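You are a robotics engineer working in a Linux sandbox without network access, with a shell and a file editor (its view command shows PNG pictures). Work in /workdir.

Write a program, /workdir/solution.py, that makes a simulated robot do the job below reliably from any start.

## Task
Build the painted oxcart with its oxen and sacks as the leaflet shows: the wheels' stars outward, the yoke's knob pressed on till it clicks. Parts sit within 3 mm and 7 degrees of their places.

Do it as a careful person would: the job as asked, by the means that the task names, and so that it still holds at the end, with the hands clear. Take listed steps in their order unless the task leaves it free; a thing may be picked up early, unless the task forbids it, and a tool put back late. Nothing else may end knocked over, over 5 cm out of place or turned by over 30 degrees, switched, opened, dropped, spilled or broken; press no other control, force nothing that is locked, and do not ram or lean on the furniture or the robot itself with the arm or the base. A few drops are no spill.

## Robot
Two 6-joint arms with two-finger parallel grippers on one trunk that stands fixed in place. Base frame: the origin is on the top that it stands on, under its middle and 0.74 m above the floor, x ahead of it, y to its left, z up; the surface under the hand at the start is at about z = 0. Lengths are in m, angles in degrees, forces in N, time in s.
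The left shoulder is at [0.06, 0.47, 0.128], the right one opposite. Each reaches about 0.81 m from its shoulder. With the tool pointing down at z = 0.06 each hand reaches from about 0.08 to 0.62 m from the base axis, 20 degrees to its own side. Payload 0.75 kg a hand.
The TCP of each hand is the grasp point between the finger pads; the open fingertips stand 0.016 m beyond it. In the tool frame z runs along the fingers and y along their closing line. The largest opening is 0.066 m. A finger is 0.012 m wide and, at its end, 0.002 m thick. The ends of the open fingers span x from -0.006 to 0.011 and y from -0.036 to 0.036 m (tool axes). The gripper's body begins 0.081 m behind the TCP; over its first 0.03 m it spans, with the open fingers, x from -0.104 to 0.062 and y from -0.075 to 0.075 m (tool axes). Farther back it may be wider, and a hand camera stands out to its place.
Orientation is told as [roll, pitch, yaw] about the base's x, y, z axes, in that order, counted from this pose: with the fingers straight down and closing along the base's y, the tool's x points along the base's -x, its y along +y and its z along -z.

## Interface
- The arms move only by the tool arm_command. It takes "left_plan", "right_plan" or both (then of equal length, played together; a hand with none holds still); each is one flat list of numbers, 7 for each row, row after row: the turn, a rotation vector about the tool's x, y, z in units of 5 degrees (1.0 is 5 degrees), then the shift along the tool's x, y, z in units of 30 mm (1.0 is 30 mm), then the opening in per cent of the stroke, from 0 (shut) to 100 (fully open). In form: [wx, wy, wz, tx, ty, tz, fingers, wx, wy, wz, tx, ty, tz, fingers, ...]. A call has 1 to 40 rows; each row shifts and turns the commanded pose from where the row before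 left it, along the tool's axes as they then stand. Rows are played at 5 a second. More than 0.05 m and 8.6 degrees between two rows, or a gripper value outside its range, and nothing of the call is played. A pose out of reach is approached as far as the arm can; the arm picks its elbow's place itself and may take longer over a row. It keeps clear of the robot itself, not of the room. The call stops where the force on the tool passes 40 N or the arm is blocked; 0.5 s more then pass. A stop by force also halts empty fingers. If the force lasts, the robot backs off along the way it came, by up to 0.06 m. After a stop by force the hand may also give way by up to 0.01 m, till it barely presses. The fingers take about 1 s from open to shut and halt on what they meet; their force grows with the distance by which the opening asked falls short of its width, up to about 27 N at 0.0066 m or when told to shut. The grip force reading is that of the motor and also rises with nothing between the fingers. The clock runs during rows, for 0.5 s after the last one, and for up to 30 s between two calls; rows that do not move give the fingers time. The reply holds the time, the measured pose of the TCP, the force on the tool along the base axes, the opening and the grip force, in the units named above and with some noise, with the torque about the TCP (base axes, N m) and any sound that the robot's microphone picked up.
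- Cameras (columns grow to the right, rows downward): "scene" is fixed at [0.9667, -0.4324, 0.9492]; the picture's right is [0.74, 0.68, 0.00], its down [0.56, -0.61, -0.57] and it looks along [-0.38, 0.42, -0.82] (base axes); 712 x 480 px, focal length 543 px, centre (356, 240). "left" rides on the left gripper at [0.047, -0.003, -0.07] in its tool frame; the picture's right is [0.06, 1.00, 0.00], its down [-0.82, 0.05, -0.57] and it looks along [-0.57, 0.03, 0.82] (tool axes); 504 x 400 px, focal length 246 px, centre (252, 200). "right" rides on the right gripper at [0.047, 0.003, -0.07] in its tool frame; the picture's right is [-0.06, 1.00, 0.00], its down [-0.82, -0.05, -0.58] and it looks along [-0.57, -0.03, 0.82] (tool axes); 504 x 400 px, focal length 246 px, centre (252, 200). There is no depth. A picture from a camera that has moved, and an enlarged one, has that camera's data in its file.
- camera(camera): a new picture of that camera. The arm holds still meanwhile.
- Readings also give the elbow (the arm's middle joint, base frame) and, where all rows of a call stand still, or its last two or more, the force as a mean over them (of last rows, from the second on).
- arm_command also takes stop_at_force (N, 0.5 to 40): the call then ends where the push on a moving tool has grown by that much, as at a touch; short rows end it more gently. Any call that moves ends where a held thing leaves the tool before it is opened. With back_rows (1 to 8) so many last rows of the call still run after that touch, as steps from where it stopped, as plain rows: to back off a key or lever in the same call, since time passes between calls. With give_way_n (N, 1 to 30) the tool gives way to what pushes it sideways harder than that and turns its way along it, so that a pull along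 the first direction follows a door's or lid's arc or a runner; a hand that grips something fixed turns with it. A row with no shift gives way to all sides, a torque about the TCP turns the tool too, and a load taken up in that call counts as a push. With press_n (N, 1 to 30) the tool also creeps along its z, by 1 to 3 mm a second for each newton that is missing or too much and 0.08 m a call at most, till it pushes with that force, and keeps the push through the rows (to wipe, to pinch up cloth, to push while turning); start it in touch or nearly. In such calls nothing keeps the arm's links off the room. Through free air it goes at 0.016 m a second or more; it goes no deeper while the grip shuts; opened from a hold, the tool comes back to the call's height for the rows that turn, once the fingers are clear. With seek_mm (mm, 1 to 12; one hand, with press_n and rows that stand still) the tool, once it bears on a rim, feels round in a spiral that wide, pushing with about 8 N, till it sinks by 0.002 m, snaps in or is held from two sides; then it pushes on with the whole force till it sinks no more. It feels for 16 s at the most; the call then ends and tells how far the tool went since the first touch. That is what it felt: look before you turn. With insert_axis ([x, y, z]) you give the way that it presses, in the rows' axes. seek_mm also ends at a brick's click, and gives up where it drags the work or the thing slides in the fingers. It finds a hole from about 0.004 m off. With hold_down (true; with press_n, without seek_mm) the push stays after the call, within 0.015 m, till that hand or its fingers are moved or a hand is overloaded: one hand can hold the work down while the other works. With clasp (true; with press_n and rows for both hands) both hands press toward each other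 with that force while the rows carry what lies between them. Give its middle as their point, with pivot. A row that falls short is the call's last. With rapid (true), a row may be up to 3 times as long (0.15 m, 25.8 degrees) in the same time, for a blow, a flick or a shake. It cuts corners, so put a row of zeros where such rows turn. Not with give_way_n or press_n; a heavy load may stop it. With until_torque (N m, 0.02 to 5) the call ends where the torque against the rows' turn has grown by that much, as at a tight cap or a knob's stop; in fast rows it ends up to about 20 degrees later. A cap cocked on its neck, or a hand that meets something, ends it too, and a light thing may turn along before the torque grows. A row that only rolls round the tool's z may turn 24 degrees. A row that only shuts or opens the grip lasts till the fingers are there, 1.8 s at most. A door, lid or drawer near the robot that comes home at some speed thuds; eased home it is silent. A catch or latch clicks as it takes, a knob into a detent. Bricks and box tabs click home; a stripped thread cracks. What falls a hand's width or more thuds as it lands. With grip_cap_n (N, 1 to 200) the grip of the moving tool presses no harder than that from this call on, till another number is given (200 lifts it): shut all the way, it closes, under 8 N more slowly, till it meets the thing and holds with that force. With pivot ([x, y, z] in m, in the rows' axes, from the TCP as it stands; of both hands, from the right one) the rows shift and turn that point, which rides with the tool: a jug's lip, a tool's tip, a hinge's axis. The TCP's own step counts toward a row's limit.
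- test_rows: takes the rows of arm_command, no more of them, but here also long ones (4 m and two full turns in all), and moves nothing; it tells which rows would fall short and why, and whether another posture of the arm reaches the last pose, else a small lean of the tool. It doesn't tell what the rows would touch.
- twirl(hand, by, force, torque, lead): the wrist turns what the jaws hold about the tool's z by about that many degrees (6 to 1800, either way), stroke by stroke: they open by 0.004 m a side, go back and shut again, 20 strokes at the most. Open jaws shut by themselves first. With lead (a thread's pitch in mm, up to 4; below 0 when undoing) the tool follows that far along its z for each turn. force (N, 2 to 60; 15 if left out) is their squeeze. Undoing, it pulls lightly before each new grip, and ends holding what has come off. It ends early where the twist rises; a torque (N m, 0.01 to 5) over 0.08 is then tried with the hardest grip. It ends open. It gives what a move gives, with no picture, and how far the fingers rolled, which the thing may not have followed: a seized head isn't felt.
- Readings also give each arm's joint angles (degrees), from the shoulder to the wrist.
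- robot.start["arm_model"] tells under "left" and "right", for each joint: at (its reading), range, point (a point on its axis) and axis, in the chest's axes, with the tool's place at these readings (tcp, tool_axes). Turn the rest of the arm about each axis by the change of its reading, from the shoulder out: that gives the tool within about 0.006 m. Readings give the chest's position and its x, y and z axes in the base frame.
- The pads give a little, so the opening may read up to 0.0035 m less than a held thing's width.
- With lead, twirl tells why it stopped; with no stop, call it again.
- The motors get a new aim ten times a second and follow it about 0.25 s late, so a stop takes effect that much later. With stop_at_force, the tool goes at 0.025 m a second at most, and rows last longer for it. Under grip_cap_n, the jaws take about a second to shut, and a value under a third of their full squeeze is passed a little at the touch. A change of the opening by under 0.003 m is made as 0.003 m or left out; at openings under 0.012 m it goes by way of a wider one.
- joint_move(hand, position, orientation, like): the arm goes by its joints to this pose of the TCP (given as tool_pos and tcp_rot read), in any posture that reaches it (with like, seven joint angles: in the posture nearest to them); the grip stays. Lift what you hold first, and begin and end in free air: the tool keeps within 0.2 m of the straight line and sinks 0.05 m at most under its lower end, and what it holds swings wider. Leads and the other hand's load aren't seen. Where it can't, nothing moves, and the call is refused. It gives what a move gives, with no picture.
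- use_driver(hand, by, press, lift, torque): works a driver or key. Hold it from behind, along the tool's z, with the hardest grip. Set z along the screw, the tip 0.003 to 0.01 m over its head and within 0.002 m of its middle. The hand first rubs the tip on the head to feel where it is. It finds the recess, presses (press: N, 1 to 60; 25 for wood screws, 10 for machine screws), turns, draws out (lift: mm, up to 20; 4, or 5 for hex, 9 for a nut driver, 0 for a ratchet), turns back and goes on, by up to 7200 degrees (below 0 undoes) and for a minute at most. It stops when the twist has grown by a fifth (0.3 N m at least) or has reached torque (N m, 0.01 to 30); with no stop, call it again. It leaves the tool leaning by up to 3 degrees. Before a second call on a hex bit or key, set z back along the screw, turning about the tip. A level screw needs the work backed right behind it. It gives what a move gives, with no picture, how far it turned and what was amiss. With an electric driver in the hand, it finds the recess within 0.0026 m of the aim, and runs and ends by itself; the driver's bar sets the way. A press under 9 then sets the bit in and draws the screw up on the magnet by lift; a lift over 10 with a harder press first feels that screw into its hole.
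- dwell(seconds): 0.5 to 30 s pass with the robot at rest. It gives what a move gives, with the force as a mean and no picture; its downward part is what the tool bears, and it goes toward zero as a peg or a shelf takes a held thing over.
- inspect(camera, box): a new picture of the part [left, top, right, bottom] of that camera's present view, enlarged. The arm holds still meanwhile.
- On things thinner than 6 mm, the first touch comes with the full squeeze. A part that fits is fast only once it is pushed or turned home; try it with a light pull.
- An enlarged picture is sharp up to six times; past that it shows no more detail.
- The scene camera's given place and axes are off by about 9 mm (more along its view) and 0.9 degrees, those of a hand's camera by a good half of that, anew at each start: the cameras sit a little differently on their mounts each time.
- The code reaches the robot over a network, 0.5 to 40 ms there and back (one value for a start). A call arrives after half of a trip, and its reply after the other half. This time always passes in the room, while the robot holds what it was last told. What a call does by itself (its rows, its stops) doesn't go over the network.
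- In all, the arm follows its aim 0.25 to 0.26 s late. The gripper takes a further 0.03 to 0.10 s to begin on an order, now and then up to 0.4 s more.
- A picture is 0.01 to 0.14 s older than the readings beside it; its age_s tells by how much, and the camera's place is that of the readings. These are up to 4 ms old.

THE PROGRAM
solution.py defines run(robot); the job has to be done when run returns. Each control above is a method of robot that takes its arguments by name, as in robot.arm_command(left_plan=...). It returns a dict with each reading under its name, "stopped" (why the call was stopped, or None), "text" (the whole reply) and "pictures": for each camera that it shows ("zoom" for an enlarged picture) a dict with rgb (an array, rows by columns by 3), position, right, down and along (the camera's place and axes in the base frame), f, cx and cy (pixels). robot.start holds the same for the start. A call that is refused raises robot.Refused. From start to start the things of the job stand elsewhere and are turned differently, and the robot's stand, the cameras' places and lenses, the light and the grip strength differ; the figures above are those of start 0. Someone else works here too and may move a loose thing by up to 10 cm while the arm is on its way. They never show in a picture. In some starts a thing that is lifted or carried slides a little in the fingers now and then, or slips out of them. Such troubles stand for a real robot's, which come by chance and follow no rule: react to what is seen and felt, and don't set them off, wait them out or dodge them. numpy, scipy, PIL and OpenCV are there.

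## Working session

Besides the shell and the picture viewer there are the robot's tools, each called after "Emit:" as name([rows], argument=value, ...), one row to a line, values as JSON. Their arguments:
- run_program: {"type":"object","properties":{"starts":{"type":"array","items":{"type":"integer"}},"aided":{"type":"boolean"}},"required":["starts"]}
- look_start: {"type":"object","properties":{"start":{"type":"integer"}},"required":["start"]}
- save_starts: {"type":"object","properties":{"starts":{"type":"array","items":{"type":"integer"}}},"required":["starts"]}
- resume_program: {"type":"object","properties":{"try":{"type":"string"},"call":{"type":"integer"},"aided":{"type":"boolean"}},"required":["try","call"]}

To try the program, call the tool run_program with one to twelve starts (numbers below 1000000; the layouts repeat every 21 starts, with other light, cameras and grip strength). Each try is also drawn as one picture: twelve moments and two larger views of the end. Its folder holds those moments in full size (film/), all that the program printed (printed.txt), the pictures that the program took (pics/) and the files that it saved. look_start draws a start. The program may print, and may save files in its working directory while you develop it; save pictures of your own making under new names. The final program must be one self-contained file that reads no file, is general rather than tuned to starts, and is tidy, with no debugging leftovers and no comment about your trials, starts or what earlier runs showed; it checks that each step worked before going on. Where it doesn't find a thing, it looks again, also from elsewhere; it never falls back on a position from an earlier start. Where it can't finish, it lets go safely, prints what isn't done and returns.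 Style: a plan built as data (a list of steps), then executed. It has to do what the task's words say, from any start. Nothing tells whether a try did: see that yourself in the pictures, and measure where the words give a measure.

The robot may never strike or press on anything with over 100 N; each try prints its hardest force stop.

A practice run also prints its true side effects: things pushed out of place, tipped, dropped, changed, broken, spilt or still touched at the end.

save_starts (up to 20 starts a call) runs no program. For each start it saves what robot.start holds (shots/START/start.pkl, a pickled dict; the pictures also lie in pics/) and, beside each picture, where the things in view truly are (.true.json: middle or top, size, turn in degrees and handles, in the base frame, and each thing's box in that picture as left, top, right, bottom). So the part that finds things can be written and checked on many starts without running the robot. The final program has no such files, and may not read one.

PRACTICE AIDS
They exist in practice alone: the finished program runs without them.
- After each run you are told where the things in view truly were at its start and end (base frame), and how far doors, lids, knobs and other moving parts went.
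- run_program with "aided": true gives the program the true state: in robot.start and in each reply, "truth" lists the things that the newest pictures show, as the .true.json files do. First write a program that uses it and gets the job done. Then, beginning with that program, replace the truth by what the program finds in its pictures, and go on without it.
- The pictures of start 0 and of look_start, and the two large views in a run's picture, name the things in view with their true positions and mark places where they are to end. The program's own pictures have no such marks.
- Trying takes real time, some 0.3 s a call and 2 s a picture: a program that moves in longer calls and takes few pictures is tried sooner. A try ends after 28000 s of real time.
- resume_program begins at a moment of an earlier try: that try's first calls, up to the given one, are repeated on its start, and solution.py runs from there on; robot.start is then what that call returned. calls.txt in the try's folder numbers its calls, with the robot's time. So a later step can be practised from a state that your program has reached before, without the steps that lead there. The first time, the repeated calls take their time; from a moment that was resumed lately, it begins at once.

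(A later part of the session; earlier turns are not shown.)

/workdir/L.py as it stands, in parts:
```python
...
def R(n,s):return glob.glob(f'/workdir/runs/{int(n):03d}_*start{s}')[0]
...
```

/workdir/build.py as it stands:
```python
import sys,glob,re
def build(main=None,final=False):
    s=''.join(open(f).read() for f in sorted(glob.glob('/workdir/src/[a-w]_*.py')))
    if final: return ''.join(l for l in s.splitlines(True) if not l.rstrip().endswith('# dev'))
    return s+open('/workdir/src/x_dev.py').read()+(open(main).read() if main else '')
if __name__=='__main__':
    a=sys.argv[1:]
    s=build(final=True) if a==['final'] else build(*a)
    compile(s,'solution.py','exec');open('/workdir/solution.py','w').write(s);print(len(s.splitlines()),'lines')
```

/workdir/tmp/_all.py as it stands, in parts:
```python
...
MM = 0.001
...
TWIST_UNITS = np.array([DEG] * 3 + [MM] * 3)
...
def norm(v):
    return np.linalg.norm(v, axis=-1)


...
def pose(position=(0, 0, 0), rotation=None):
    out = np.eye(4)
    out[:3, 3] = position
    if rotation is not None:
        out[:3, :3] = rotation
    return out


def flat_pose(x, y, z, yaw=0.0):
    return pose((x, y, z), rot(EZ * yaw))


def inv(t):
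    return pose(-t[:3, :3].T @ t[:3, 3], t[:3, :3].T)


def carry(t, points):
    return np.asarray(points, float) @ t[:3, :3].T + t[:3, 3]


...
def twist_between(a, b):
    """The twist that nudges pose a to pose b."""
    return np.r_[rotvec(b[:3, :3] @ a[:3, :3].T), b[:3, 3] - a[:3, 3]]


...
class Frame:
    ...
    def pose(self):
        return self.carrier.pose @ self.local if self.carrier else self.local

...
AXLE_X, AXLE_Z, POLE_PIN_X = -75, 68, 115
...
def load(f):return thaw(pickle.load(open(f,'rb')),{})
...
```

```bash
cd /workdir && cat src/d_see.py src/e_find.py src/x_dev.py; cat tmp/e9.py tmp/e10.py ed.py
```

```text
# ---------------------------------------------------------------- pictures

def camera_pose(shot):
    axes = np.stack([shot["right"], shot["down"], shot["along"]], 1)
    return pose(shot["position"], Rotation.from_matrix(axes).as_matrix())


class Picture:
    def __init__(self, shot, eye):
        self.rgb, self.eye, self.f = np.asarray(shot["rgb"]), eye, shot["f"]
        self.centre = np.array([shot["cx"], shot["cy"]]) - 0.5
        self.size = np.array(self.rgb.shape[1::-1])

    def project(self, points):
        local = carry(inv(self.eye.pose), points)
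        return self.centre + self.f * local[..., :2] / np.maximum(local[..., 2:], 1e-3), local[..., 2]

    def rays(self, pixels):
        flat = (np.asarray(pixels, float) - self.centre) / self.f
        return np.concatenate([flat, np.ones_like(flat[..., :1])], -1) @ self.eye.pose[:3, :3].T

    def shows(self, pixels, margin=0):
        return ((pixels >= margin) & (pixels <= self.size - 1 - margin)).all(-1)

    def may_show(self, body):
        pixel, depth = self.project(body.middle)
        return depth > 0.01 and self.shows(pixel, -body.shape.radius * self.f / depth)

    def colours(self, pixels):
        grid = np.ascontiguousarray(pixels, np.float32).reshape(len(pixels), -1, 2)
        got = cv2.remap(self.rgb, grid, None, cv2.INTER_LINEAR, borderMode=cv2.BORDER_REPLICATE)
        return got.reshape(*np.shape(pixels)[:-1], 3).astype(np.float32)

    def cast(self, pixels, bodies):
        """Depth, body number, paint and normal of what the model expects at these pixels."""
        rays = self.rays(pixels)
        depth, which = np.full(len(rays), np.inf), np.full(len(rays), -1)
        paint, normal = np.full(len(rays), "", "U8"), np.zeros((len(rays), 3))
        origin, ways = self.eye.pose[:3, 3], unit(rays)
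        for number, body in enumerate(bodies):
            to, r = body.middle - origin, body.pose[:3, :3]
            rows = np.flatnonzero(to @ to - (ways @ to) ** 2 < body.shape.radius ** 2)
            if len(rows) and norm(to) > 0.03:
                d, piece, n = body.shape.cast(carry(inv(body.pose), origin), rays[rows] @ r)
                hit = d < depth[rows]
                rows = rows[hit]
                depth[rows], which[rows], normal[rows] = d[hit], number, n[hit] @ r.T
                paint[rows] = body.shape.paints[piece[hit]]
        return depth, which, paint, normal


def outline(picture, body, bodies, count=260):
    """Points on the edges of a body that should show: place, outward normal, paints on both sides."""
    e = body.shape.edges
    e = e[np.isin(body.shape.paints[e[:, 12].astype(int)], list(PAINTS))]
    view = carry(inv(body.pose), picture.eye.pose[:3, 3]) - e[:, :3]
    front_a, front_b = (e[:, 6:9] * view).sum(1) > 0, (e[:, 9:12] * view).sum(1) > 0
    e = e[(front_a != front_b) | (front_a & ((e[:, 6:9] * e[:, 9:12]).sum(1) < 0.5))]
    a, b = carry(body.pose, e[:, :3]), carry(body.pose, e[:, 3:6])
    lengths = np.r_[0, np.cumsum(norm(np.cross(b - a, unit(a - picture.eye.pose[:3, 3]))))]
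    along = (np.arange(count * 12) + 0.5) / (count * 12) * lengths[-1]
    k = np.searchsorted(lengths, along) - 1
    points = a[k] + (b - a)[k] * ((along - lengths[k]) / np.diff(lengths)[k])[:, None]
    pixels, depth = picture.project(points)
    keep = np.flatnonzero(picture.shows(pixels, 5) & (depth > 0.02))
    if len(keep) < 3:
        return None
    spacing = lengths[-1] / (count * 12) * picture.f / np.median(depth[keep])
    keep = keep[::max(1, len(keep) // count, int(2 / spacing))]
    points, pixels, depth, k = points[keep], pixels[keep], depth[keep], k[keep]
    tangent = unit(picture.project(points + 1e-4 * unit(b - a)[k])[0] - pixels)
    normals = tangent[:, ::-1] * [1, -1]
    bodies = [body] + [other for other in bodies if other is not body]
    n = len(points)
    sides = picture.cast(np.vstack([pixels - normals * 0.05, pixels + normals * 0.05,
                                    pixels - normals * 2.5, pixels + normals * 2.5]), bodies)
    d, which, paint, facing = (v.reshape(4, n, *v.shape[1:]) for v in sides)
    own = body.shape.paints[e[k, 12].astype(int)]
    mine = (which[:2] == 0) & (paint[:2] == own) & (np.abs(d[:2] - depth) < 0.6 * MM)
    inner, rows = np.where(mine[0], 0, 1), np.arange(n)
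    outer = 1 - inner
    normals[inner == 1] *= -1
    flat = ((facing[0] * facing[1]).sum(1) > 0.7) | (own == "finger")
    keep = mine.any(0) & (d[:2].min(0) > depth - 0.6 * MM) & ~(flat & (paint[0] == paint[1]))
    keep &= paint[2 + inner, rows] == own
    return points[keep], normals[keep], own[keep], paint[2 + outer, rows][keep]


def find_edges(picture, points, normals, inner, outer, reach):
    """How far along its normal each expected edge truly lies (pixels), and how sure that is."""
    pixels, depth = picture.project(points)
    span = float(np.clip(reach * picture.f / np.median(depth), 2.5, 150))
    step = max(1.0, span / 40)
    half = int(span / step) + 4
    t = np.arange(-half, half + 1) * step
    across = normals[:, None, ::-1] * [1, -1]
    spots = pixels[:, None] + t[:, None] * normals[:, None]
    colour = sum(picture.colours(spots + s * across) for s in (-1.2, 0, 1.2)) / 3
    colour = ndimage.gaussian_filter1d(colour, 0.7, axis=1)
    slope = norm(np.gradient(np.log(colour + 25), axis=1))
    score = slope ** 2 / (slope ** 2 + 0.05 ** 2) * (slope / (slope + 0.1)) ** 0.5
    for paint in np.unique(inner):
        rows = inner == paint
        feature, rim = features(colour[rows]), "sheen" if paint in ("yellow", "brass") else paint
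        behind, ahead = np.roll(likeness(feature, rim), 2, 1), np.roll(likeness(feature, paint), -2, 1)
        same = (outer[rows] == paint)[:, None]
        score[rows] *= behind * np.where(same, ahead, 1 - 0.8 * ahead)
    peak = (slope >= np.roll(slope, 1, 1)) & (slope > np.roll(slope, -1, 1))
    score *= peak * np.exp(-0.5 * (t / span) ** 2) * (np.abs(t) <= span)
    best, rows = np.clip(score.argmax(1), 1, len(t) - 2), np.arange(len(points))
    a, b, c = slope[rows, best - 1], slope[rows, best], slope[rows, best + 1]
    fine = np.clip(0.5 * (a - c) / np.minimum(a - 2 * b + c, -1e-6), -0.5, 0.5)
    return t[best] + fine * step, score[rows, best]


def fit(sights, loose, bodies, reaches):
    """Move the loose frames till the model's edges lie on those in the pictures.

    sights: (picture, body) pairs; loose: frame -> covariance of its pose; reaches: how far to search (mm).
    Returns for each sight how many edges agree and how many should show, and each frame's covariance.
    """
    slot = {frame: slice(6 * i, 6 * i + 6) for i, frame in enumerate(loose)}
    expected = {frame: Frame(frame.local, frame.carrier) for frame in loose}
    for reach in reaches:
        found = {}
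        for picture, body in sights:
            seen = outline(picture, body, bodies)
            if seen is not None and len(seen[0]) >= 3:
                offset, sure = find_edges(picture, *seen, reach * MM)
                target = (picture.project(seen[0])[0] * seen[1]).sum(1) + offset
                found[picture, body] = carry(inv(body.pose), seen[0]), seen[1], target, sure
        for softness in (0.8, 0.5, 0.3, 0.2, 0.2):
            h, g = np.zeros((6 * len(slot),) * 2), np.zeros(6 * len(slot))
            votes = {sight: (0, 0) for sight in sights}
            for frame, at in slot.items():
                h[at, at] = np.linalg.inv(loose[frame])
                g[at] = h[at, at] @ twist_between(frame.pose, expected[frame].pose)
            for (picture, body), (local, normals, target, sure) in found.items():
                points = carry(body.pose, local)
                pixels, depth = picture.project(points)
                miss = target - (pixels * normals).sum(1)
                zoom = picture.f / np.maximum(depth, 0.02)
                pull = np.c_[normals, -((pixels - picture.centre) * normals).sum(1) / picture.f]
                pull = zoom[:, None] * pull @ picture.eye.pose[:3, :3].T
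                noise = np.hypot(0.5, 0.15 * MM * zoom)
                weight = sure / (1 + (miss / np.maximum(noise * 1.5, softness * reach * MM * zoom)) ** 2) ** 2
                weight /= noise ** 2 * (1 + len(miss) / 40)
                j = np.zeros((len(miss), len(g)))
                for frames, sign in ((body.chain(), 1), (picture.eye.chain(), -1)):
                    for frame in slot.keys() & frames:
                        j[:, slot[frame]] += sign * np.c_[np.cross(points - frame.pose[:3, 3], pull), pull]
                h += j.T @ (j * weight[:, None])
                g += j.T @ (weight * miss)
                votes[picture, body] = np.sum((sure > 0.1) & (np.abs(miss) < 3 * noise)), len(miss)
            change = np.linalg.solve(h, g)
            for frame, at in slot.items():
                frame.pose = nudged(frame.pose, change[at])
    covariance = np.linalg.inv(h)
    return Fit(votes, {frame: covariance[at, at] for frame, at in slot.items()})


class Fit(namedtuple("Fit", "votes covariance")):
    def count(self, bodies, eye=None):
        """How many edges of these bodies agree, and how many should show."""
        return sum((np.array(vote) for (picture, body), vote in self.votes.items()
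                    if body in bodies and eye in (None, picture.eye)), np.zeros(2))

    def share(self, bodies, eye=None):
        agreeing, expected = self.count(bodies, eye)
        return agreeing / (expected + 5)

    def merit(self, body):
        return self.count([body]) @ [1, -0.45]

    def credit(self, body, eye=None):
        """Like share, but a body that can't be seen counts as agreeing."""
        agreeing, expected = self.count([body], eye)
        return (agreeing + 12) / (expected + 12)


# ---------------------------------------------------------------- finding things

TABLE = np.array([[0.24, -0.62], [0.78, 0.66]])


def shrunk(picture, scale):
    size = np.maximum((picture.size * min(scale, 1)).round().astype(int), 8)
    scale = size / picture.size
    cx, cy = (picture.centre + 0.5) * scale
    rgb = cv2.resize(picture.rgb, tuple(size.tolist()), interpolation=cv2.INTER_AREA)
    return Picture({"rgb": rgb, "f": picture.f * scale.mean(), "cx": cx, "cy": cy}, picture.eye)


def drawn(picture, bodies, low, high):
    """The paints and depths that the bodies would show in this part of the picture."""
    grid = np.stack(np.meshgrid(np.arange(low[0], high[0]), np.arange(low[1], high[1])), -1)
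    depth, _, paint, _ = picture.cast(grid.reshape(-1, 2), bodies)
    return paint.reshape(grid.shape[:2]), depth.reshape(grid.shape[:2])


def claimed(known, paint):
    """Where the things that are already known may account for this paint."""
    return ndimage.binary_dilation(np.isin(known, [paint, "pattern", "star", "page", "finger", "robot"]))


class Evidence:
    """For each pixel of a shrunk picture, how much it speaks for each paint of a body."""

    def __init__(self, picture, body, others, pixels=24):
        depth = picture.project(body.middle)[1]
        self.body, self.picture = body, shrunk(picture, pixels * depth / (picture.f * body.shape.radius))
        known, known_depth = drawn(self.picture, others, (0, 0), self.picture.size)
        self.hidden = known_depth < depth - body.shape.radius / 2
        feature, self.maps = features(self.picture.rgb), {}
        for paint in set(body.shape.paints) & set(PAINTS) - {"hole"}:
            like = likeness(feature, paint)
            weight = np.log((like + 0.1) / (max(like.mean(), 0.2) + 0.1))
            weight = np.where(claimed(known, paint), np.minimum(weight, 0), weight) * ~self.hidden
            self.maps[paint] = weight.astype(np.float32)

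    def best_shift(self, place, span):
        """Slide the body's image by up to span pixels: summed evidence, its mean and the shift."""
        trial = Body(self.body.kind, place)
        corners = self.picture.project(carry(place, trial.shape.points))[0]
        corners = np.clip(corners, -span - 2, self.picture.size + span + 2)
        low, high = np.floor(corners.min(0)).astype(int), np.ceil(corners.max(0)).astype(int) + 1
        paints = drawn(self.picture, [trial], low, high)[0]
        window = np.float32([[1, 0, span - low[0]], [0, 1, span - low[1]]])
        size = tuple((high - low + 2 * span).tolist())
        total = sum(cv2.matchTemplate(cv2.warpAffine(weight, window, size), np.float32(paints == paint), cv2.TM_CCORR)
                    for paint, weight in self.maps.items())
        _, score, _, at = cv2.minMaxLoc(total)
        free = cv2.warpAffine(np.float32(~self.hidden), window, size)[at[1]:, at[0]:][:len(paints), :paints.shape[1]]
        return score, score / (5 + (np.isin(paints, list(self.maps)) * free).sum()), np.array(at) - span

    def slide(self, place, span):
        """The pose slid level to where its image fits best, and the evidence for it."""
        score, _, shift = self.best_shift(place, span)
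        middle, origin = carry(place, self.body.shape.middle), self.picture.eye.pose[:3, 3]
        ray = self.picture.rays(self.picture.project(middle)[0] + shift)
        return score, shifted(place, origin + ray * (middle[2] - origin[2]) / ray[2] - middle)


def floor_height(points, floors):
    """Height of the table, tray, plate or deck under each point."""
    height = np.zeros(np.shape(points)[:-1])
    for body in floors:
        local = carry(inv(body.pose), points)[..., :2]
        for low, high in zip(body.shape.lows, body.shape.highs):
            if (high - low)[:2].min() > 0.08:
                over = ((local > low[:2]) & (local < high[:2])).all(-1) & (points[..., 2] > high[2])
                height = np.maximum(height, over * high[2])
    return height


def rest_rotations(kind, step):
    """Each way that a kind of thing may lie, at each heading that looks different."""
    for number, down in enumerate(KINDS[kind].rests):
        lying = Rotation.align_vectors([-EZ], [unit(down)])[0].as_matrix()
        fold = KINDS[kind].fold if abs(down[2]) == 1 else 1
        for yaw in np.arange(0, 360 / fold, step) if fold else [0]:
            yield number, rot(EZ * yaw * DEG) @ lying


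def resting_on_ray(shape, rotation, origin, ray, floors):
    """The pose of a thing that lies on some floor with its middle on this ray."""
    half = (rotation @ shape.middle)[2] - (shape.points @ rotation[2]).min()
    for level in (DECK_TOP, PLATE_TOP, FELT_TOP, 0):
        middle = origin + ray * (level * MM + half - origin[2]) / ray[2]
        if floor_height(middle, floors) > (level - 1) * MM:
            break
    return pose(middle - rotation @ shape.middle, rotation)


def commonness(rgb, region):
    """For each pixel, how many pixels of the region have nearly its colour."""
    light = np.log(rgb + 16.0)
    tone = np.stack([light[..., 1] / 0.15, (light[..., 0] - light[..., 1]) / 0.06 + 48,
                     (light[..., 1] - light[..., 2]) / 0.08 + 48], -1).astype(int) @ [10000, 100, 1]
    return np.bincount(tone[region], minlength=tone.max() + 1)[tone]


def likely_spots(picture, body, others, count):
    """Points over the table where patches of the body's telling paint are left unexplained."""
    paint, origin = KINDS[body.kind].paint, picture.eye.pose[:3, 3]
    known = drawn(picture, others, (0, 0), picture.size)[0]
    rays = picture.rays(np.stack(np.meshgrid(*map(np.arange, picture.size)), -1))
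    height = min(body.shape.middle[2], 0.04) + FELT_TOP * MM
    depth = (height - origin[2]) / np.minimum(rays[..., 2], -0.05)
    spots = origin + rays * depth[..., None]
    inside = ((spots[..., :2] > TABLE[0]) & (spots[..., :2] < TABLE[1])).all(-1)
    if not inside.any():
        return
    size = min(body.shape.radius, 0.12) * picture.f / np.median(depth[inside])
    like = likeness(features(picture.rgb), paint) * (inside & ~claimed(known, paint))
    like = like / (1 + commonness(picture.rgb, inside) / size ** 2)
    like = cv2.GaussianBlur(np.float32(like), None, max(size / 4, 1.0))
    for _ in range(count):
        _, peak, _, at = cv2.minMaxLoc(like)
        if peak < 0.04:
            return
        yield spots[at[1], at[0]]
        cv2.circle(like, at, int(size) + 3, 0, -1)


def in_plain_view(picture, body, others):
    """1 if most of the body's outline shows, down to 0 if it is all hidden."""
    showing, whole = (outline(picture, body, bodies) for bodies in (others, []))
    return min(1, len(showing[0]) / (0.6 * len(whole[0]) + 1)) if whole else 0


def identify(pictures, body, spot, others, floors):
    """Try each way that the body may lie near a spot; returns how well the best fits the pictures, and its pose."""
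    picture, origin = pictures[0], pictures[0].eye.pose[:3, 3]
    trials = [(rest, resting_on_ray(body.shape, rotation, origin, spot - origin, floors))
              for rest, rotation in rest_rotations(body.kind, 12)]
    trial = Body(body.kind, trials[0][1])
    evidence = Evidence(picture, trial, others)
    ranked = sorted(((*evidence.slide(place, 26), rest) for rest, place in trials), key=lambda t: -t[0])
    chosen, results = [], [(0.0, 0.0, None)]
    for score, place, rest in ranked:
        rivals = [other for other, other_rest in chosen if other_rest == rest]
        if score > 0.6 * ranked[0][0] > 0 and len(rivals) < 4 and all(
                mismatch(body.kind, place, other)[1] > 40 * DEG for other in rivals):
            chosen.append((place, rest))
    reach = np.clip(body.shape.radius / MM / 8, 2, 16)
    for place, _ in chosen[:8]:
        place = evidence.slide(place, 4)[1]
        trial.pose = resting_on_ray(body.shape, place[:3, :3], origin, carry(place, body.shape.middle) - origin, floors)
        lean, sights = 6 if floors else 1, [(each, trial) for each in pictures]
        for scale in (1, 0.7, 0.4):
            result = fit(sights, {trial: spread(lean, lean, 15, 20, 20, 3)}, others, (reach * scale, reach * scale * 0.6))
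        agree = result.share([trial]) * in_plain_view(picture, trial, others)
        score, mean, _ = evidence.best_shift(trial.pose, 0)
        results.append((score * agree, agree * min(mean, 0.8) / 0.8, trial.pose))
    return max(results, key=lambda t: t[0])[1:]

import pickle,sys,os
np.set_printoptions(precision=2,suppress=True,linewidth=200)
DEV=dict(n=0,calls=0,t=0.0,log=[],truth={},t0=time.time(),out=sys.stdout,tr=None)
def note(*a):
    print(f"[{DEV['calls']} {DEV['t']:.0f}]",*[round(float(v),2) if isinstance(v,(float,np.floating)) else v for v in a],file=DEV['out'],flush=True)
class Spy:
    def __init__(s,r):
        s.r=r;s.start=r.start;s.Refused=r.Refused;DEV['out']=open('out.txt','w');DEV['tr']=open('trace.txt','w')
    def __getattr__(s,k):
        def f(**a):
            r=getattr(s.r,k)(**a);DEV['calls']+=1;DEV['t']=r.get('t',DEV['t'])
            if 'heard' in r['text'] and k!='arm_command':note('HEARD',k,r.get('heard'))
            if r.get('truth'):DEV['truth']=r['truth']
            return r
        return f
    def __getstate__(s):return {}
    def __setstate__(s,d):pass
def trace(arm,r):
    h=arm.hand
    if DEV['tr']:print(DEV['calls'],h,arm.tool.pose[:3,3]/MM,arm.q/DEG,'w',r[h+'_width'],r[h+'_grip_force'],'F',r[h+'_wrist_force'],'b',arm.bias/DEG,r['stopped'] or '',r.get('sound',''),file=DEV['tr'],flush=True)
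    if r['stopped'] or r.get('sound') or 'heard' in r['text']:note('HEARD',r['stopped'],[l for l in r['text'].splitlines() if 'heard' in l])
def overlay(picture,show,bodies,k=1,g=0.8,count=500):
    im=(255*(picture.rgb/255.)**g).astype(np.uint8)
    if k!=1:im=cv2.resize(im,None,fx=k,fy=k,interpolation=cv2.INTER_CUBIC)
    for b in show:
        s=outline(picture,b,bodies,count) if picture.may_show(b) else None
        if s is None: continue
        u=((picture.project(s[0])[0]+.5)*k-.5).round().astype(int);im[u[:,1],u[:,0]]=(0,255,255)
    return im
def freeze(o,memo):
    """plain-data copy of the model"""
    if isinstance(o,Shape) or isinstance(o,Spy):return None
    if isinstance(o,tuple) and hasattr(o,'_fields'):return {'__nt':type(o).__name__,'v':[freeze(v,memo) for v in o]}
    if isinstance(o,(list,tuple,set)):return type(o)(freeze(v,memo) for v in o) if not isinstance(o,set) else {'__set':[freeze(v,memo) for v in o]}
    if isinstance(o,dict):return {'__d':[(freeze(k,memo),freeze(v,memo)) for k,v in o.items()]}
    if isinstance(o,np.ndarray) and o.dtype==np.uint8 and o.ndim==3:return {'__im':cv2.imencode('.jpg',o,[cv2.IMWRITE_JPEG_QUALITY,96,cv2.IMWRITE_JPEG_SAMPLING_FACTOR,cv2.IMWRITE_JPEG_SAMPLING_FACTOR_444])[1]} if id(o) not in memo.get('skip',()) else None
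    if type(o).__name__ in globals() and hasattr(o,'__dict__'):
        if id(o) not in memo:
            d=memo[id(o)]={'__c':type(o).__name__};d['v']={k:freeze(v,memo) for k,v in o.__dict__.items()}
        return memo[id(o)]
    return o
def thaw(o,memo):
    if isinstance(o,(list,tuple)):return type(o)(thaw(v,memo) for v in o)
    if not isinstance(o,dict):return o
    if '__nt' in o:return globals()[o['__nt']](*thaw(o['v'],memo))
    if '__set' in o:return set(thaw(o['__set'],memo))
    if '__d' in o:return {thaw(k,memo):thaw(v,memo) for k,v in o['__d']}
    if '__im' in o:return cv2.imdecode(o['__im'],1)
    if id(o) not in memo:
        x=memo[id(o)]=object.__new__(globals()[o['__c']]);x.__dict__.update({k:thaw(v,memo) for k,v in o['v'].items()})
        if isinstance(x,Body):x.shape=SHAPES[x.kind]
    return memo[id(o)]
def dump(name,shop,*more):
    if DEV['tr']:pickle.dump(freeze((shop,*more),{'skip':{id(v.rgb) for v in shop.views.values()}}),open(name+'.pkl','wb'))
def load(f):return thaw(pickle.load(open(f,'rb')),{})
def show(shop,arm,pictures,marks,parts,result):
    DEV['n']+=1
    note(f"look{DEV['n']}",arm.hand,'dtool',twist_between(arm.tool_at(arm.q),arm.tool.pose)/TWIST_UNITS,'share',result.share(marks,arm.eye),result.share(marks,shop.scene),*[f"{p.kind} {result.share([p],arm.eye):.2f}/{result.share([p],shop.scene):.2f}" for p in parts])
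    dump(f"look{DEV['n']:03d}",shop,arm,pictures,marks,parts,DEV['truth'])
def resumed(robot,f):
    robot=Spy(robot);shop,b=load(f);shop.robot=robot
    for a in shop.arms.values():a.robot=robot
    return shop,b

_run=run
def run(robot):
    import traceback
    robot=Spy(robot);made=[];init=Builder.__init__
    Builder.__init__=lambda s,r:(made.append(s),init(s,r))[1]
    try:_run(robot)
    except Exception: note('! crash',traceback.format_exc());print(traceback.format_exc()[-300:])
    shop=made[0].shop;dump('end',shop,shop.shoot('scene',shop.bed.middle,.16),DEV['truth']);note('end',time.time()-DEV['t0'])
del PLAN[3:]

_run=run
def run(robot):
    import traceback
    robot=Spy(robot);made=[];init=Builder.__init__
    Builder.__init__=lambda s,r:(made.append(s),init(s,r))[1]
    try:_run(robot)
    except Exception: note('! crash',traceback.format_exc());print(traceback.format_exc()[-300:])
    shop=made[0].shop;dump('end',shop,shop.shoot('scene',shop.bed.middle,.16),DEV['truth']);note('end',time.time()-DEV['t0'])
def sub(f,a,b):
    f='/workdir/src/'+[x for x in __import__('os').listdir('/workdir/src') if x.startswith(f+'_')][0]
    s=open(f).read(); assert s.count(a)==1,(f,a,s.count(a)); open(f,'w').write(s.replace(a,b))
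def cut(f,a,b,new):
    """replace from the start of a up to the start of b (None: end)"""
    f='/workdir/src/'+[x for x in __import__('os').listdir('/workdir/src') if x.startswith(f+'_')][0]
    s=open(f).read(); assert s.count(a)==1,(f,a,s.count(a)); i=s.index(a); j=s.index(b,i+len(a)) if b else len(s); open(f,'w').write(s[:i]+new+s[j:])
```

```bash
cd /workdir; cat tmp/fin.py; cat tmp/t3.py; cat tmp/all.sh; cat L.py
```

```text
import sys;sys.path.insert(0,'tmp')
from acc import *
for d in sorted(glob.glob(f'runs/{int(sys.argv[1]):03d}_*')):
    shop,pic,tr=load(d+'/end.pkl')[:3]
    if not tr:continue
    B=flat_pose(*tr[0]['centre'][:2],0,yaw_of(shop.bed.pose));o=[]
    for st in PLAN:
        if st.kind in NAMES:
            g=carry(st.place,SHAPES[st.kind].middle)
            c=[((carry(inv(B),t['centre'])-g)*1000,t['tilt']) for t in tr if t['name']==NAMES[st.kind]]
            e,t=min(c,key=lambda x:norm(x[0]));t=abs(t-90) if t>45 and st.kind=='wheel' else t
            if norm(e)>20:o.append(st.name+' -')
            elif norm(e)>1.7 or t>3:o.append(f'{st.name} {e.round(1)} {t}')
    print(d[5:],'; '.join(o))
from L import *
class B(Builder):
    def __init__(s,shop):
        s.shop=shop;s.planner=Planner(shop);s.arms=s.planner.arms;s.o=''
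        shop.leaflet=[b for b in shop.things if b.kind=='leaflet'][0]
        for b in (shop.bed,shop.leaflet):
            if not hasattr(b,'home'):b.home=b.pose
    def slide(s,body,trouble):
        p=s.planner.next_push(body,trouble)
        if p:body.pose=slid(body,p.point,p.by);s.o+=f' {body.kind[0]}({p.by[0]/MM:.0f},{p.by[1]/MM:.0f})'
        return bool(p)
def sim(shop,steps=PLAN):
    b=B(shop);P=b.planner
    for a in P.arms:a.way_out=None
    for s in steps:
        for k in range(14):
            parts=P.parts_for(PLAN[[t.name for t in PLAN].index(s.name):])
            if not any(a.held for a in P.arms) and parts[0].kind==s.kind:
                if s is PLAN[0] and b.make_room():continue
                if b.bring_bed_nearer(lambda:P.easiest_put(s,parts[0]).cost):continue
            m=P.next_move(s,parts)
            if m.arm is None:
                b.o+=f' [{s.name}:X]';shop.things.append(Body(s.kind,s.place,shop.bed))
                for a in P.arms:
                    if a.held:a.held=None;b.o+='held'
                shop.things.remove(parts[0])
                break
            if m.receiver and m.arm.held:b.o+=f' H{m.cost:.0f}';m.arm.held=None;m=m.receiver
            if not m.arm.held:m.arm.held=m.part;m.part.carrier=m.arm.tool;m.part.local=inv(m.grip);m.arm.width=m.width-MM;c0=m.pick.cost;continue
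            m.arm.held=m.part.carrier=None;m.part.pose=shop.bed.pose@m.step.place
            if m.step is not s or m.cost+c0>4:b.o+=f" {m.part.kind[:3]}{m.arm.hand[0].upper()}{c0:.0f}+{m.put.cost:.0f}"+('' if m.step is s else '>')
            if m.step is s:m.part.ride_on(shop.bed);break
        else:b.o+=' LOOP'
    if steps is PLAN:
        while b.put_leaflet_back():pass
        b.o+=f' lf{norm(b.leaflet_shift()).max()/MM:.0f}'
    return b.o
if __name__=='__main__':
  for f in sys.argv[1:]:
    t=time.time();print(f,sim(load(f'tmp/lay{f}.pkl')[0]),round(time.time()-t),flush=True)
cd /workdir; (./py $1 0 1 2 3 4 5 6 7 8 9 > tmp/o1.txt 2>&1 & ./py $1 10 11 12 13 14 15 16 17 19 > tmp/o2.txt 2>&1; wait; cat tmp/o1.txt tmp/o2.txt)
import os;os.environ['OMP_NUM_THREADS']=os.environ['OPENBLAS_NUM_THREADS']='1'
import sys;sys.path.insert(0,'/workdir')
from dev import save,sheet,glob,json,loadpic
from build import build
open('/workdir/tmp/_all.py','w').write(build());exec(compile(build(),'/workdir/tmp/_all.py','exec'))
def R(n,s):return glob.glob(f'/workdir/runs/{int(n):03d}_*start{s}')[0]
def lookpic(run,k,which=(0,1,2,3),h=400):
    shop,arm,P,marks,parts,tr=load(f'{run}/look{int(k):03d}.pkl')
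    o=[overlay(P[i],shop.things+arm.fingers,shop.in_sight()) for i in which if i<len(P)]
    return [i[40:440,104:608] if i.shape[0]==480 else i for i in o]
def wire(p,bodies,g=.55):
    im=(255*(p.rgb/255.)**g).astype(np.uint8)
    for b in bodies:
        for e in b.shape.edges:
            u=p.project(carry(b.pose,e[:6].reshape(2,3)))[0].round().astype(int);cv2.line(im,tuple(u[0].tolist()),tuple(u[1].tolist()),(0,255,255),1)
    return im
class Fake:
    def __init__(s,n):s.start=pickle.load(open(f'/workdir/shots/{n}/start.pkl','rb'))
    def camera(s,camera):return s.start
    def inspect(s,camera,box):
        p=dict(s.start['pictures'][camera]);h,w=p['rgb'].shape[:2];k=w/(box[2]-box[0])
        p.update(rgb=cv2.warpAffine(np.asarray(p['rgb']),np.array([[k,0,(.5-box[0])*k-.5],[0,k,(.5-box[1])*k-.5]]),(w,h),flags=cv2.INTER_CUBIC),f=p['f']*k,cx=(p['cx']-box[0])*k,cy=(p['cy']-box[1])*k)
        q=shrunk(Picture(p,None),1.5/k);p.update(rgb=q.rgb,f=q.f,cx=q.centre[0]+.5,cy=q.centre[1]+.5);return {'pictures':{'zoom':p}}
def picfile(run,call):
    n=[int(l.split()[0]) for l in open(run+'/calls.txt') if l.split()[-1] in('camera','inspect')]
    fs=sorted([f for f in glob.glob(run+'/pics/*.png') if '/000_' not in f],key=lambda f:int(f.split('/')[-1].split('_')[0]))
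    assert len(n)==len(fs),(len(n),len(fs));return loadpic(fs[n.index(call)])
def votes(P,b,bodies,k=2,box=None,g=.6):
    im=cv2.resize((255*(P.rgb/255.)**g).astype(np.uint8),None,fx=k,fy=k,interpolation=cv2.INTER_CUBIC)
    s=outline(P,b,bodies)
    if s is not None and len(s[0])>2:
        off,sure=find_edges(P,*s,1.5*MM);u,d=P.project(s[0]);noise=np.hypot(.5,.15*MM*P.f/d)
        for p,o,su,n in zip(((u+.5)*k-.5).round().astype(int),off,sure,noise):
            cv2.circle(im,tuple(p.tolist()),1,(0,255,0) if su>.1 and abs(o)<3*n else (255,0,255) if su>.1 else (0,0,255),-1)
    if box:
        c=np.clip(P.project(b.middle)[0]*k,box,np.array(im.shape[1::-1])-box).astype(int);im=im[c[1]-box:c[1]+box,c[0]-box:c[0]+box]
    return im
```

```bash
cd /workdir && ls shots | head -30; ls shots/9 shots/9/pics; ls runs | tail -14; nproc; free -g | head -2; df -h /workdir | tail -1
```

```text
0
1
10
11
12
13
14
15
16
17
18
19
2
3
4
5
6
7
8
9
shots/9:
pics
start.pkl

shots/9/pics:
000_left.json
000_left.png
000_left.true.json
000_right.json
000_right.png
000_right.true.json
000_scene.json
000_scene.png
000_scene.true.json
029_start4
031_start20
032_start1
032_start11
032_start13
032_start14
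032_start15
032_start16
032_start17
032_start19
032_start2
032_start20
032_start8
032_start9
2
               total        used        free      shared  buff/cache   available
Mem:               3           0           3           0           0           3
/dev/vda        252G  5.5G   76G   7% /
```

View /workdir/start0/pics/000_scene.png

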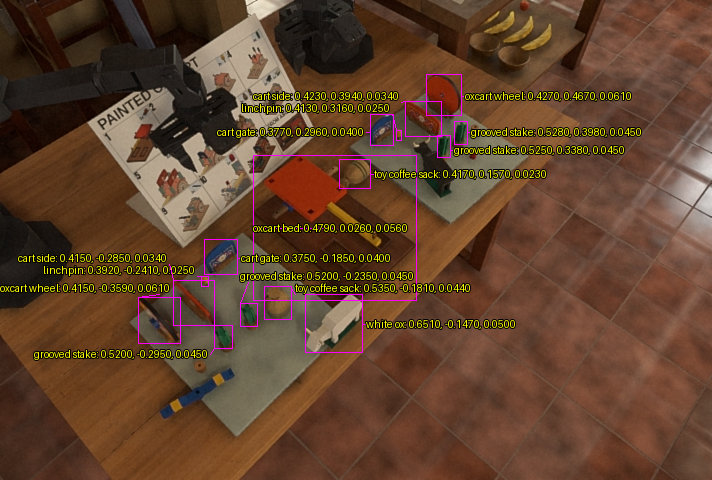

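```bash
cd /workdir && cat tmp/acc.py; cat > tmp/s1.py <<'E'
from L import *
for s in (1,2,9,14,16,17,19,20,15,11):
    d=R(32,s);shop,pic,tr=load(d+'/end.pkl')[:3]
    st=np.array([t['centre'] for t in tr if t['name']=='grooved stake'])
    # frame from the stakes
    B0=shop.bed.pose;loc=carry(inv(B0),st);want=np.c_[AXLE_X*MM+np.sign(loc[:,0]-AXLE_X*MM)*.058,np.sign(loc[:,1])*.04]
    a=st[:,:2]-st[:,:2].mean(0);b=want-want.mean(0);yaw=np.arctan2((b[:,0]*a[:,1]-b[:,1]*a[:,0]).sum(),(a*b).sum())
    B=flat_pose(0,0,0,yaw);B[:2,3]=st[:,:2].mean(0)-B[:2,:2]@want.mean(0)
    o=f'{s} n{len(st)} bed err {twist_between(B,B0)[2:5]/TWIST_UNITS[2:5]}'
    for t in tr:
        if 'sack' in t['name'] or 'ox' in t['name'].split():
            k='sack' if 'sack' in t['name'] else t['name']
            b=min([b for b in shop.things if b.kind==k],key=lambda b:norm(b.middle-t['centre']))
            o+=f"\n    {k} true {carry(inv(B),t['centre'])/MM} {t['tilt']} believed {carry(inv(B0),b.middle)/MM} foot {carry(inv(B0),b.pose[:3,3])/MM}"
    print(o)
print(tr[0],[t for t in tr if 'sack' in t['name']])
E
./py tmp/s1.py
```

```text
from L import *
NAMES={'wheel':'oxcart wheel','linchpin':'linchpin','stake':'grooved stake','side':'cart side','gate':'cart gate','sack':'toy coffee sack','white ox':'white ox'}
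def err(shop,part,tr):
    """error of the part's middle in the bed frame (mm)"""
    if not tr or part.kind not in NAMES or tr[0]['name']!='oxcart bed':return None
    B=flat_pose(*tr[0]['centre'][:2],0,yaw_of(shop.bed.pose)+wrap(4*(tr[0]['yaw']*DEG-yaw_of(shop.bed.pose)))/4)
    m=carry(inv(shop.bed.pose),part.middle)
    c=[carry(inv(B),t['centre']) for t in tr if t['name']==NAMES[part.kind]]
    if not c:return None
    return min((m-x for x in c),key=norm)*1000
if __name__=='__main__':
  for d in sorted(glob.glob(f'runs/{int(sys.argv[1]):03d}_*')):
    rows={}
    for f in sorted(glob.glob(d+'/look*.pkl')):
        shop,arm,P,marks,parts,tr=load(f)
        if not parts or arm.held is not parts[0] or len(P)<3 or abs(carry(inv(shop.bed.pose),parts[0].middle)[1])>.12:continue
        e=err(shop,parts[0],tr)
        if e is None:continue
        ray=shop.bed.pose[:3,:3].T@unit(shop.scene.pose[:3,3]-parts[0].middle)
        rows.setdefault((arm.hand,parts[0].kind),[]).append(e@ray)
    print(d,shop.scene.pose[:3,3])
    for h in SIDE:print('  ',h,' | '.join(f"{k[1]} {np.mean(v):.1f}~{np.std(v):.1f}" for k,v in rows.items() if k[0]==h))
1 n4 bed err [ 0.49 -8.3  -9.13]
    sack true [-47.49   2.89 126.  ] 0 believed [-48.18   0.34 125.66] foot [-48.14   0.54  91.83]
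    white ox true [ 87.34 -39.65  57.  ] 0 believed [ 88.93 -39.17  58.29] foot [ 86.95 -39.1   17.8 ]
    sack true [-99.49   3.1  126.  ] 0 believed [-102.94    0.99  125.74] foot [-103.48   -0.11   91.94]
2 n4 bed err [ 0.11 -4.95 -8.94]
    sack true [-97.73  -0.42 126.  ] 0 believed [-101.66    0.28  125.5 ] foot [-101.71    0.97   91.68]
    white ox true [ 88.08 -39.98  57.  ] 0 believed [ 87.36 -39.91  57.36] foot [ 85.71 -41.12  16.88]
    sack true [-45.95  -1.08 126.  ] 0 believed [-48.17  -0.76 127.16] foot [-48.17  -1.89  93.35]
9 n4 bed err [ 0.61 -0.5  -9.09]
    sack true [-47.91  -3.23 126.  ] 0 believed [-48.94  -0.32 125.95] foot [-48.95  -1.01  92.14]
    white ox true [ 87.45 -39.03  57.  ] 0 believed [ 88.11 -39.02  57.85] foot [ 86.44 -38.96  17.35]
    sack true [-99.01  -5.46 126.  ] 0 believed [-102.82   -0.29  126.13] foot [-103.06   -1.11   92.31]
    black ox true [86.78 40.48 57.  ] 0 believed [88.65 39.63 57.5 ] foot [87.08 39.6  17.  ]
14 n4 bed err [ 1.43  1.78 -9.55]
    sack true [-46.8    1.73 126.  ] 0 believed [-48.74  -1.23 126.21] foot [-48.8   -1.69  92.39]
    white ox true [ 87.12 -39.5   57.  ] 0 believed [ 87.67 -40.31  57.59] foot [ 86.57 -40.28  17.07]
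    sack true [-98.97   4.46 126.  ] 0 believed [-101.65    0.27  126.89] foot [-101.35    0.82   93.07]
16 n4 bed err [-0.58 -7.    7.83]
    sack true [-97.85   6.09 126.  ] 0 believed [-101.86    0.26  125.37] foot [-102.42    0.28   91.55]
    white ox true [ 87.04 -39.66  57.  ] 0 believed [ 87.97 -39.7   57.14] foot [ 86.63 -40.1   16.64]
    sack true [-45.87   4.76 126.  ] 0 believed [-47.76  -0.58 126.17] foot [-47.48  -0.41  92.35]
17 n4 bed err [ 0.11  2.62 -4.44]
    sack true [-46.82   2.23 126.  ] 0 believed [-47.51   1.69 126.18] foot [-47.83   2.24  92.37]
    white ox true [ 87.85 -39.65  57.  ] 0 believed [ 87.95 -39.75  57.06] foot [ 86.04 -40.48  16.58]
    sack true [-100.27    3.13  126.  ] 0 believed [-101.42    2.32  126.55] foot [-101.79    1.8    92.73]
    black ox true [88.75 39.97 57.  ] 0 believed [88.89 39.69 56.89] foot [87.03 39.61 16.4 ]
19 n4 bed err [-1.12 -0.01  5.86]
    sack true [-100.99   -0.84  126.  ] 0 believed [-101.52   -0.35  124.97] foot [-101.75   -0.13   91.15]
    white ox true [ 87.96 -40.58  57.  ] 0 believed [ 88.77 -39.87  58.13] foot [ 86.72 -40.35  17.66]
    sack true [-47.96  -1.64 126.  ] 0 believed [-48.32  -0.42 126.42] foot [-48.56   0.02  92.59]
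20 n4 bed err [ -0.39 -26.05  -5.56]
    sack true [-92.49   0.85 126.  ] 0 believed [-48.64  -1.41 125.92] foot [-49.17  -1.66  92.1 ]
    white ox true [ 87.89 -40.16  57.  ] 0 believed [ 87.12 -39.41  56.7 ] foot [ 85.26 -40.18  16.22]
    sack true [-44.32   1.14 126.  ] 0 believed [-48.64  -1.41 125.92] foot [-49.17  -1.66  92.1 ]
15 n4 bed err [  1.08 -14.39  -1.79]
    sack true [-99.32   2.95 126.  ] 0 believed [-101.23    0.97  124.82] foot [-101.72    0.74   91.  ]
    white ox true [ 87.46 -38.76  57.  ] 0 believed [ 88.52 -39.98  57.94] foot [ 86.68 -40.23  17.45]
    sack true [-46.98   3.57 126.  ] 0 believed [-47.75   1.3  126.04] foot [-48.37   1.73  92.22]
11 n4 bed err [ -0.09 -13.63   4.45]
    sack true [-101.48   -1.12  126.  ] 0 believed [-101.81   -0.88  125.99] foot [-102.42   -0.57   92.17]
    white ox true [-145.73 -490.72   41.  ] 0 believed [-147.46 -490.75   42.12] foot [-149.15 -491.69    1.63]
    sack true [-47.4   -0.82 126.  ] 0 believed [-48.33  -0.64 126.09] foot [-48.45  -0.5   92.26]
{'name': 'oxcart bed', 'centre': [0.493, 0.079, 0.056], 'size': [0.18, 0.31, 0.111], 'yaw': 87.0, 'tilt': 0, 'foot_top_z': [0.0, 0.111]} [{'name': 'toy coffee sack', 'centre': [0.392, 0.084, 0.126], 'size': [0.047, 0.047, 0.068], 'yaw': 136.0, 'tilt': 0, 'foot_top_z': [0.092, 0.16]}, {'name': 'toy coffee sack', 'centre': [0.446, 0.081, 0.126], 'size': [0.047, 0.047, 0.068], 'yaw': -91.0, 'tilt': 0, 'foot_top_z': [0.092, 0.16]}]
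```

```bash
cd /workdir && cat > tmp/s2.py <<'E'
from L import *
def frame(shop,tr):
    st=np.array([t['centre'] for t in tr if t['name']=='grooved stake'])
    if len(st)<4:return None
    B0=shop.bed.pose;loc=carry(inv(B0),st);loc[:,:2]-=loc[:,:2].mean(0);want=np.c_[AXLE_X*MM+np.sign(loc[:,0])*.058,np.sign(loc[:,1])*.04]
    a=st[:,:2]-st[:,:2].mean(0);b=want-want.mean(0);yaw=np.arctan2((b[:,0]*a[:,1]-b[:,1]*a[:,0]).sum(),(a*b).sum())
    B=flat_pose(0,0,0,yaw);B[:2,3]=st[:,:2].mean(0)-B[:2,:2]@want.mean(0);return B
if __name__=='__main__':
 for s in sys.argv[2:]:
  last=''
  for f in sorted(glob.glob(R(sys.argv[1],s)+'/look*.pkl'))[90:]:
    shop,arm,P,marks,parts,tr=load(f)
    if not tr:continue
    B=frame(shop,tr)
    if B is None:continue
    sk=[carry(inv(B),t['centre'])/MM for t in tr if 'sack' in t['name']];sk=sorted([p for p in sk if abs(p[1])<30],key=lambda p:p[0])
    if not sk:continue
    o=' '.join(str(p.round()) for p in sk)
    mine=parts and parts[0].kind=='sack'
    if mine:o+=f' believed {(carry(inv(shop.bed.pose),parts[0].middle)/MM).round(1)} {"held" if arm.held else ""}'
    n=int(f[-7:-4])
    if mine or n%12==0:print(s,n,parts[0].kind if parts else '',o)
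E
./py tmp/s2.py 32 16 20
```

```text
16 124 sack [-49.  -1. 202.] believed [-49.   -1.1 200.9] held
16 125 sack [-48.   1. 131.] believed [-47.8   1.1 130.9] held
16 126 sack [-48.  -1. 126.] believed [-46.6  -0.3 126.7] held
16 127 sack [-49.  -1. 126.] believed [-47.2  -1.1 126.4] held
16 128 sack [-49.  -1. 126.] believed [-48.2  -0.5 126.6] held
16 129 sack [-49.  -1. 126.] believed [-47.7  -0.7 126.2] 
16 130 sack [-49.  -1. 126.] believed [  48.3 -259.7   44.8] 
16 131 sack [-49.  -1. 126.] believed [  48.3 -259.5   44.7] 
16 132 sack [-49.  -1. 126.] believed [  47.6 -258.6   78.4] held
16 133 sack [-100.    1.  203.] [-49.  -1. 126.] believed [-100.     1.   203.6] held
16 134 sack [-102.    0.  132.] [-49.  -1. 126.] believed [-101.8    0.2  131.9] held
16 135 sack [-103.   -1.  126.] [-49.  -1. 126.] believed [-102.6    0.1  125.6] held
16 136 sack [-102.   -1.  126.] [-49.  -1. 126.] believed [-101.9   -0.   125.4] 
16 144 white ox [-102.   -1.  126.] [-49.  -1. 126.]
16 156 white ox [-102.   -1.  126.] [-49.  -1. 126.]
16 168 black ox [-102.   -1.  126.] [-49.  -1. 126.]
16 180 black ox [-102.   -1.  126.] [-49.  -1. 126.]
16 192 yoke [-99.   6. 126.] [-47.   5. 126.]
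16 204 knob [-98.   6. 126.] [-46.   5. 126.]
16 216 knob [-98.   6. 126.] [-46.   5. 126.]
16 228 knob [-98.   6. 126.] [-46.   5. 126.]
20 125 sack [-47.  -1. 204.] believed [-46.1  -0.1 204.1] held
20 126 sack [-49.  -1. 131.] believed [-49.1  -0.4 131.3] held
20 127 sack [-49.  -0. 126.] believed [-48.4   0.5 126.2] held
20 128 sack [-48.  -1. 127.] believed [-47.2  -0.7 126.4] held
20 129 sack [-48.  -0. 127.] believed [-47.8   0.4 126.2] held
20 130 sack [-48.  -1. 126.] believed [-48.4  -1.5 126.1] 
20 131 sack [-48.  -1. 126.] believed [-48.1  -1.3 126. ] 
20 132 sack [-48.  -1. 126.] believed [-48.6  -1.6 125.8] 
20 133 sack [-49.  -2. 161.] believed [-48.5  -1.8 161. ] held
20 134 sack [-50.  -0. 207.] believed [-50.    0.2 206.3] held
20 135 sack [-48.  -0. 133.] believed [-47.6  -0.2 132.8] held
20 136 sack [-48.  -0. 127.] believed [-48.   -0.6 126.7] held
20 137 sack [-48.  -1. 126.] believed [-48.3  -1.2 125.9] 
20 138 sack [-48.  -1. 126.] believed [  -7.4 -249.7   44.2] 
20 139 sack [-48.  -1. 126.] believed [  -7.4 -249.7   44.3] 
20 140 sack [-48.  -1. 126.] believed [  -7.9 -249.5   79.5] held
20 141 sack [-101.   -1.  204.] [-48.  -1. 126.] believed [-101.9   -1.   204. ] held
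20 142 sack [-101.    0.  131.] [-48.  -1. 126.] believed [-101.9   -0.5  131.2] held
20 143 sack [-101.    1.  126.] [-48.  -1. 126.] believed [-101.7    0.6  125.8] held
20 144 sack [-101.    1.  126.] [-48.  -1. 126.] believed [-101.7    0.7  125.8] 
20 156 white ox [-98.   4. 126.] [-47.   3. 126.]
20 168 black ox [-97.   0. 126.] [-47.   0. 126.]
20 180 black ox [-97.   0. 126.] [-47.   1. 126.]
20 192 yoke [-94.   3. 126.] [-45.   2. 126.]
20 204 knob [-93.   1. 126.] [-45.   1. 126.]
```

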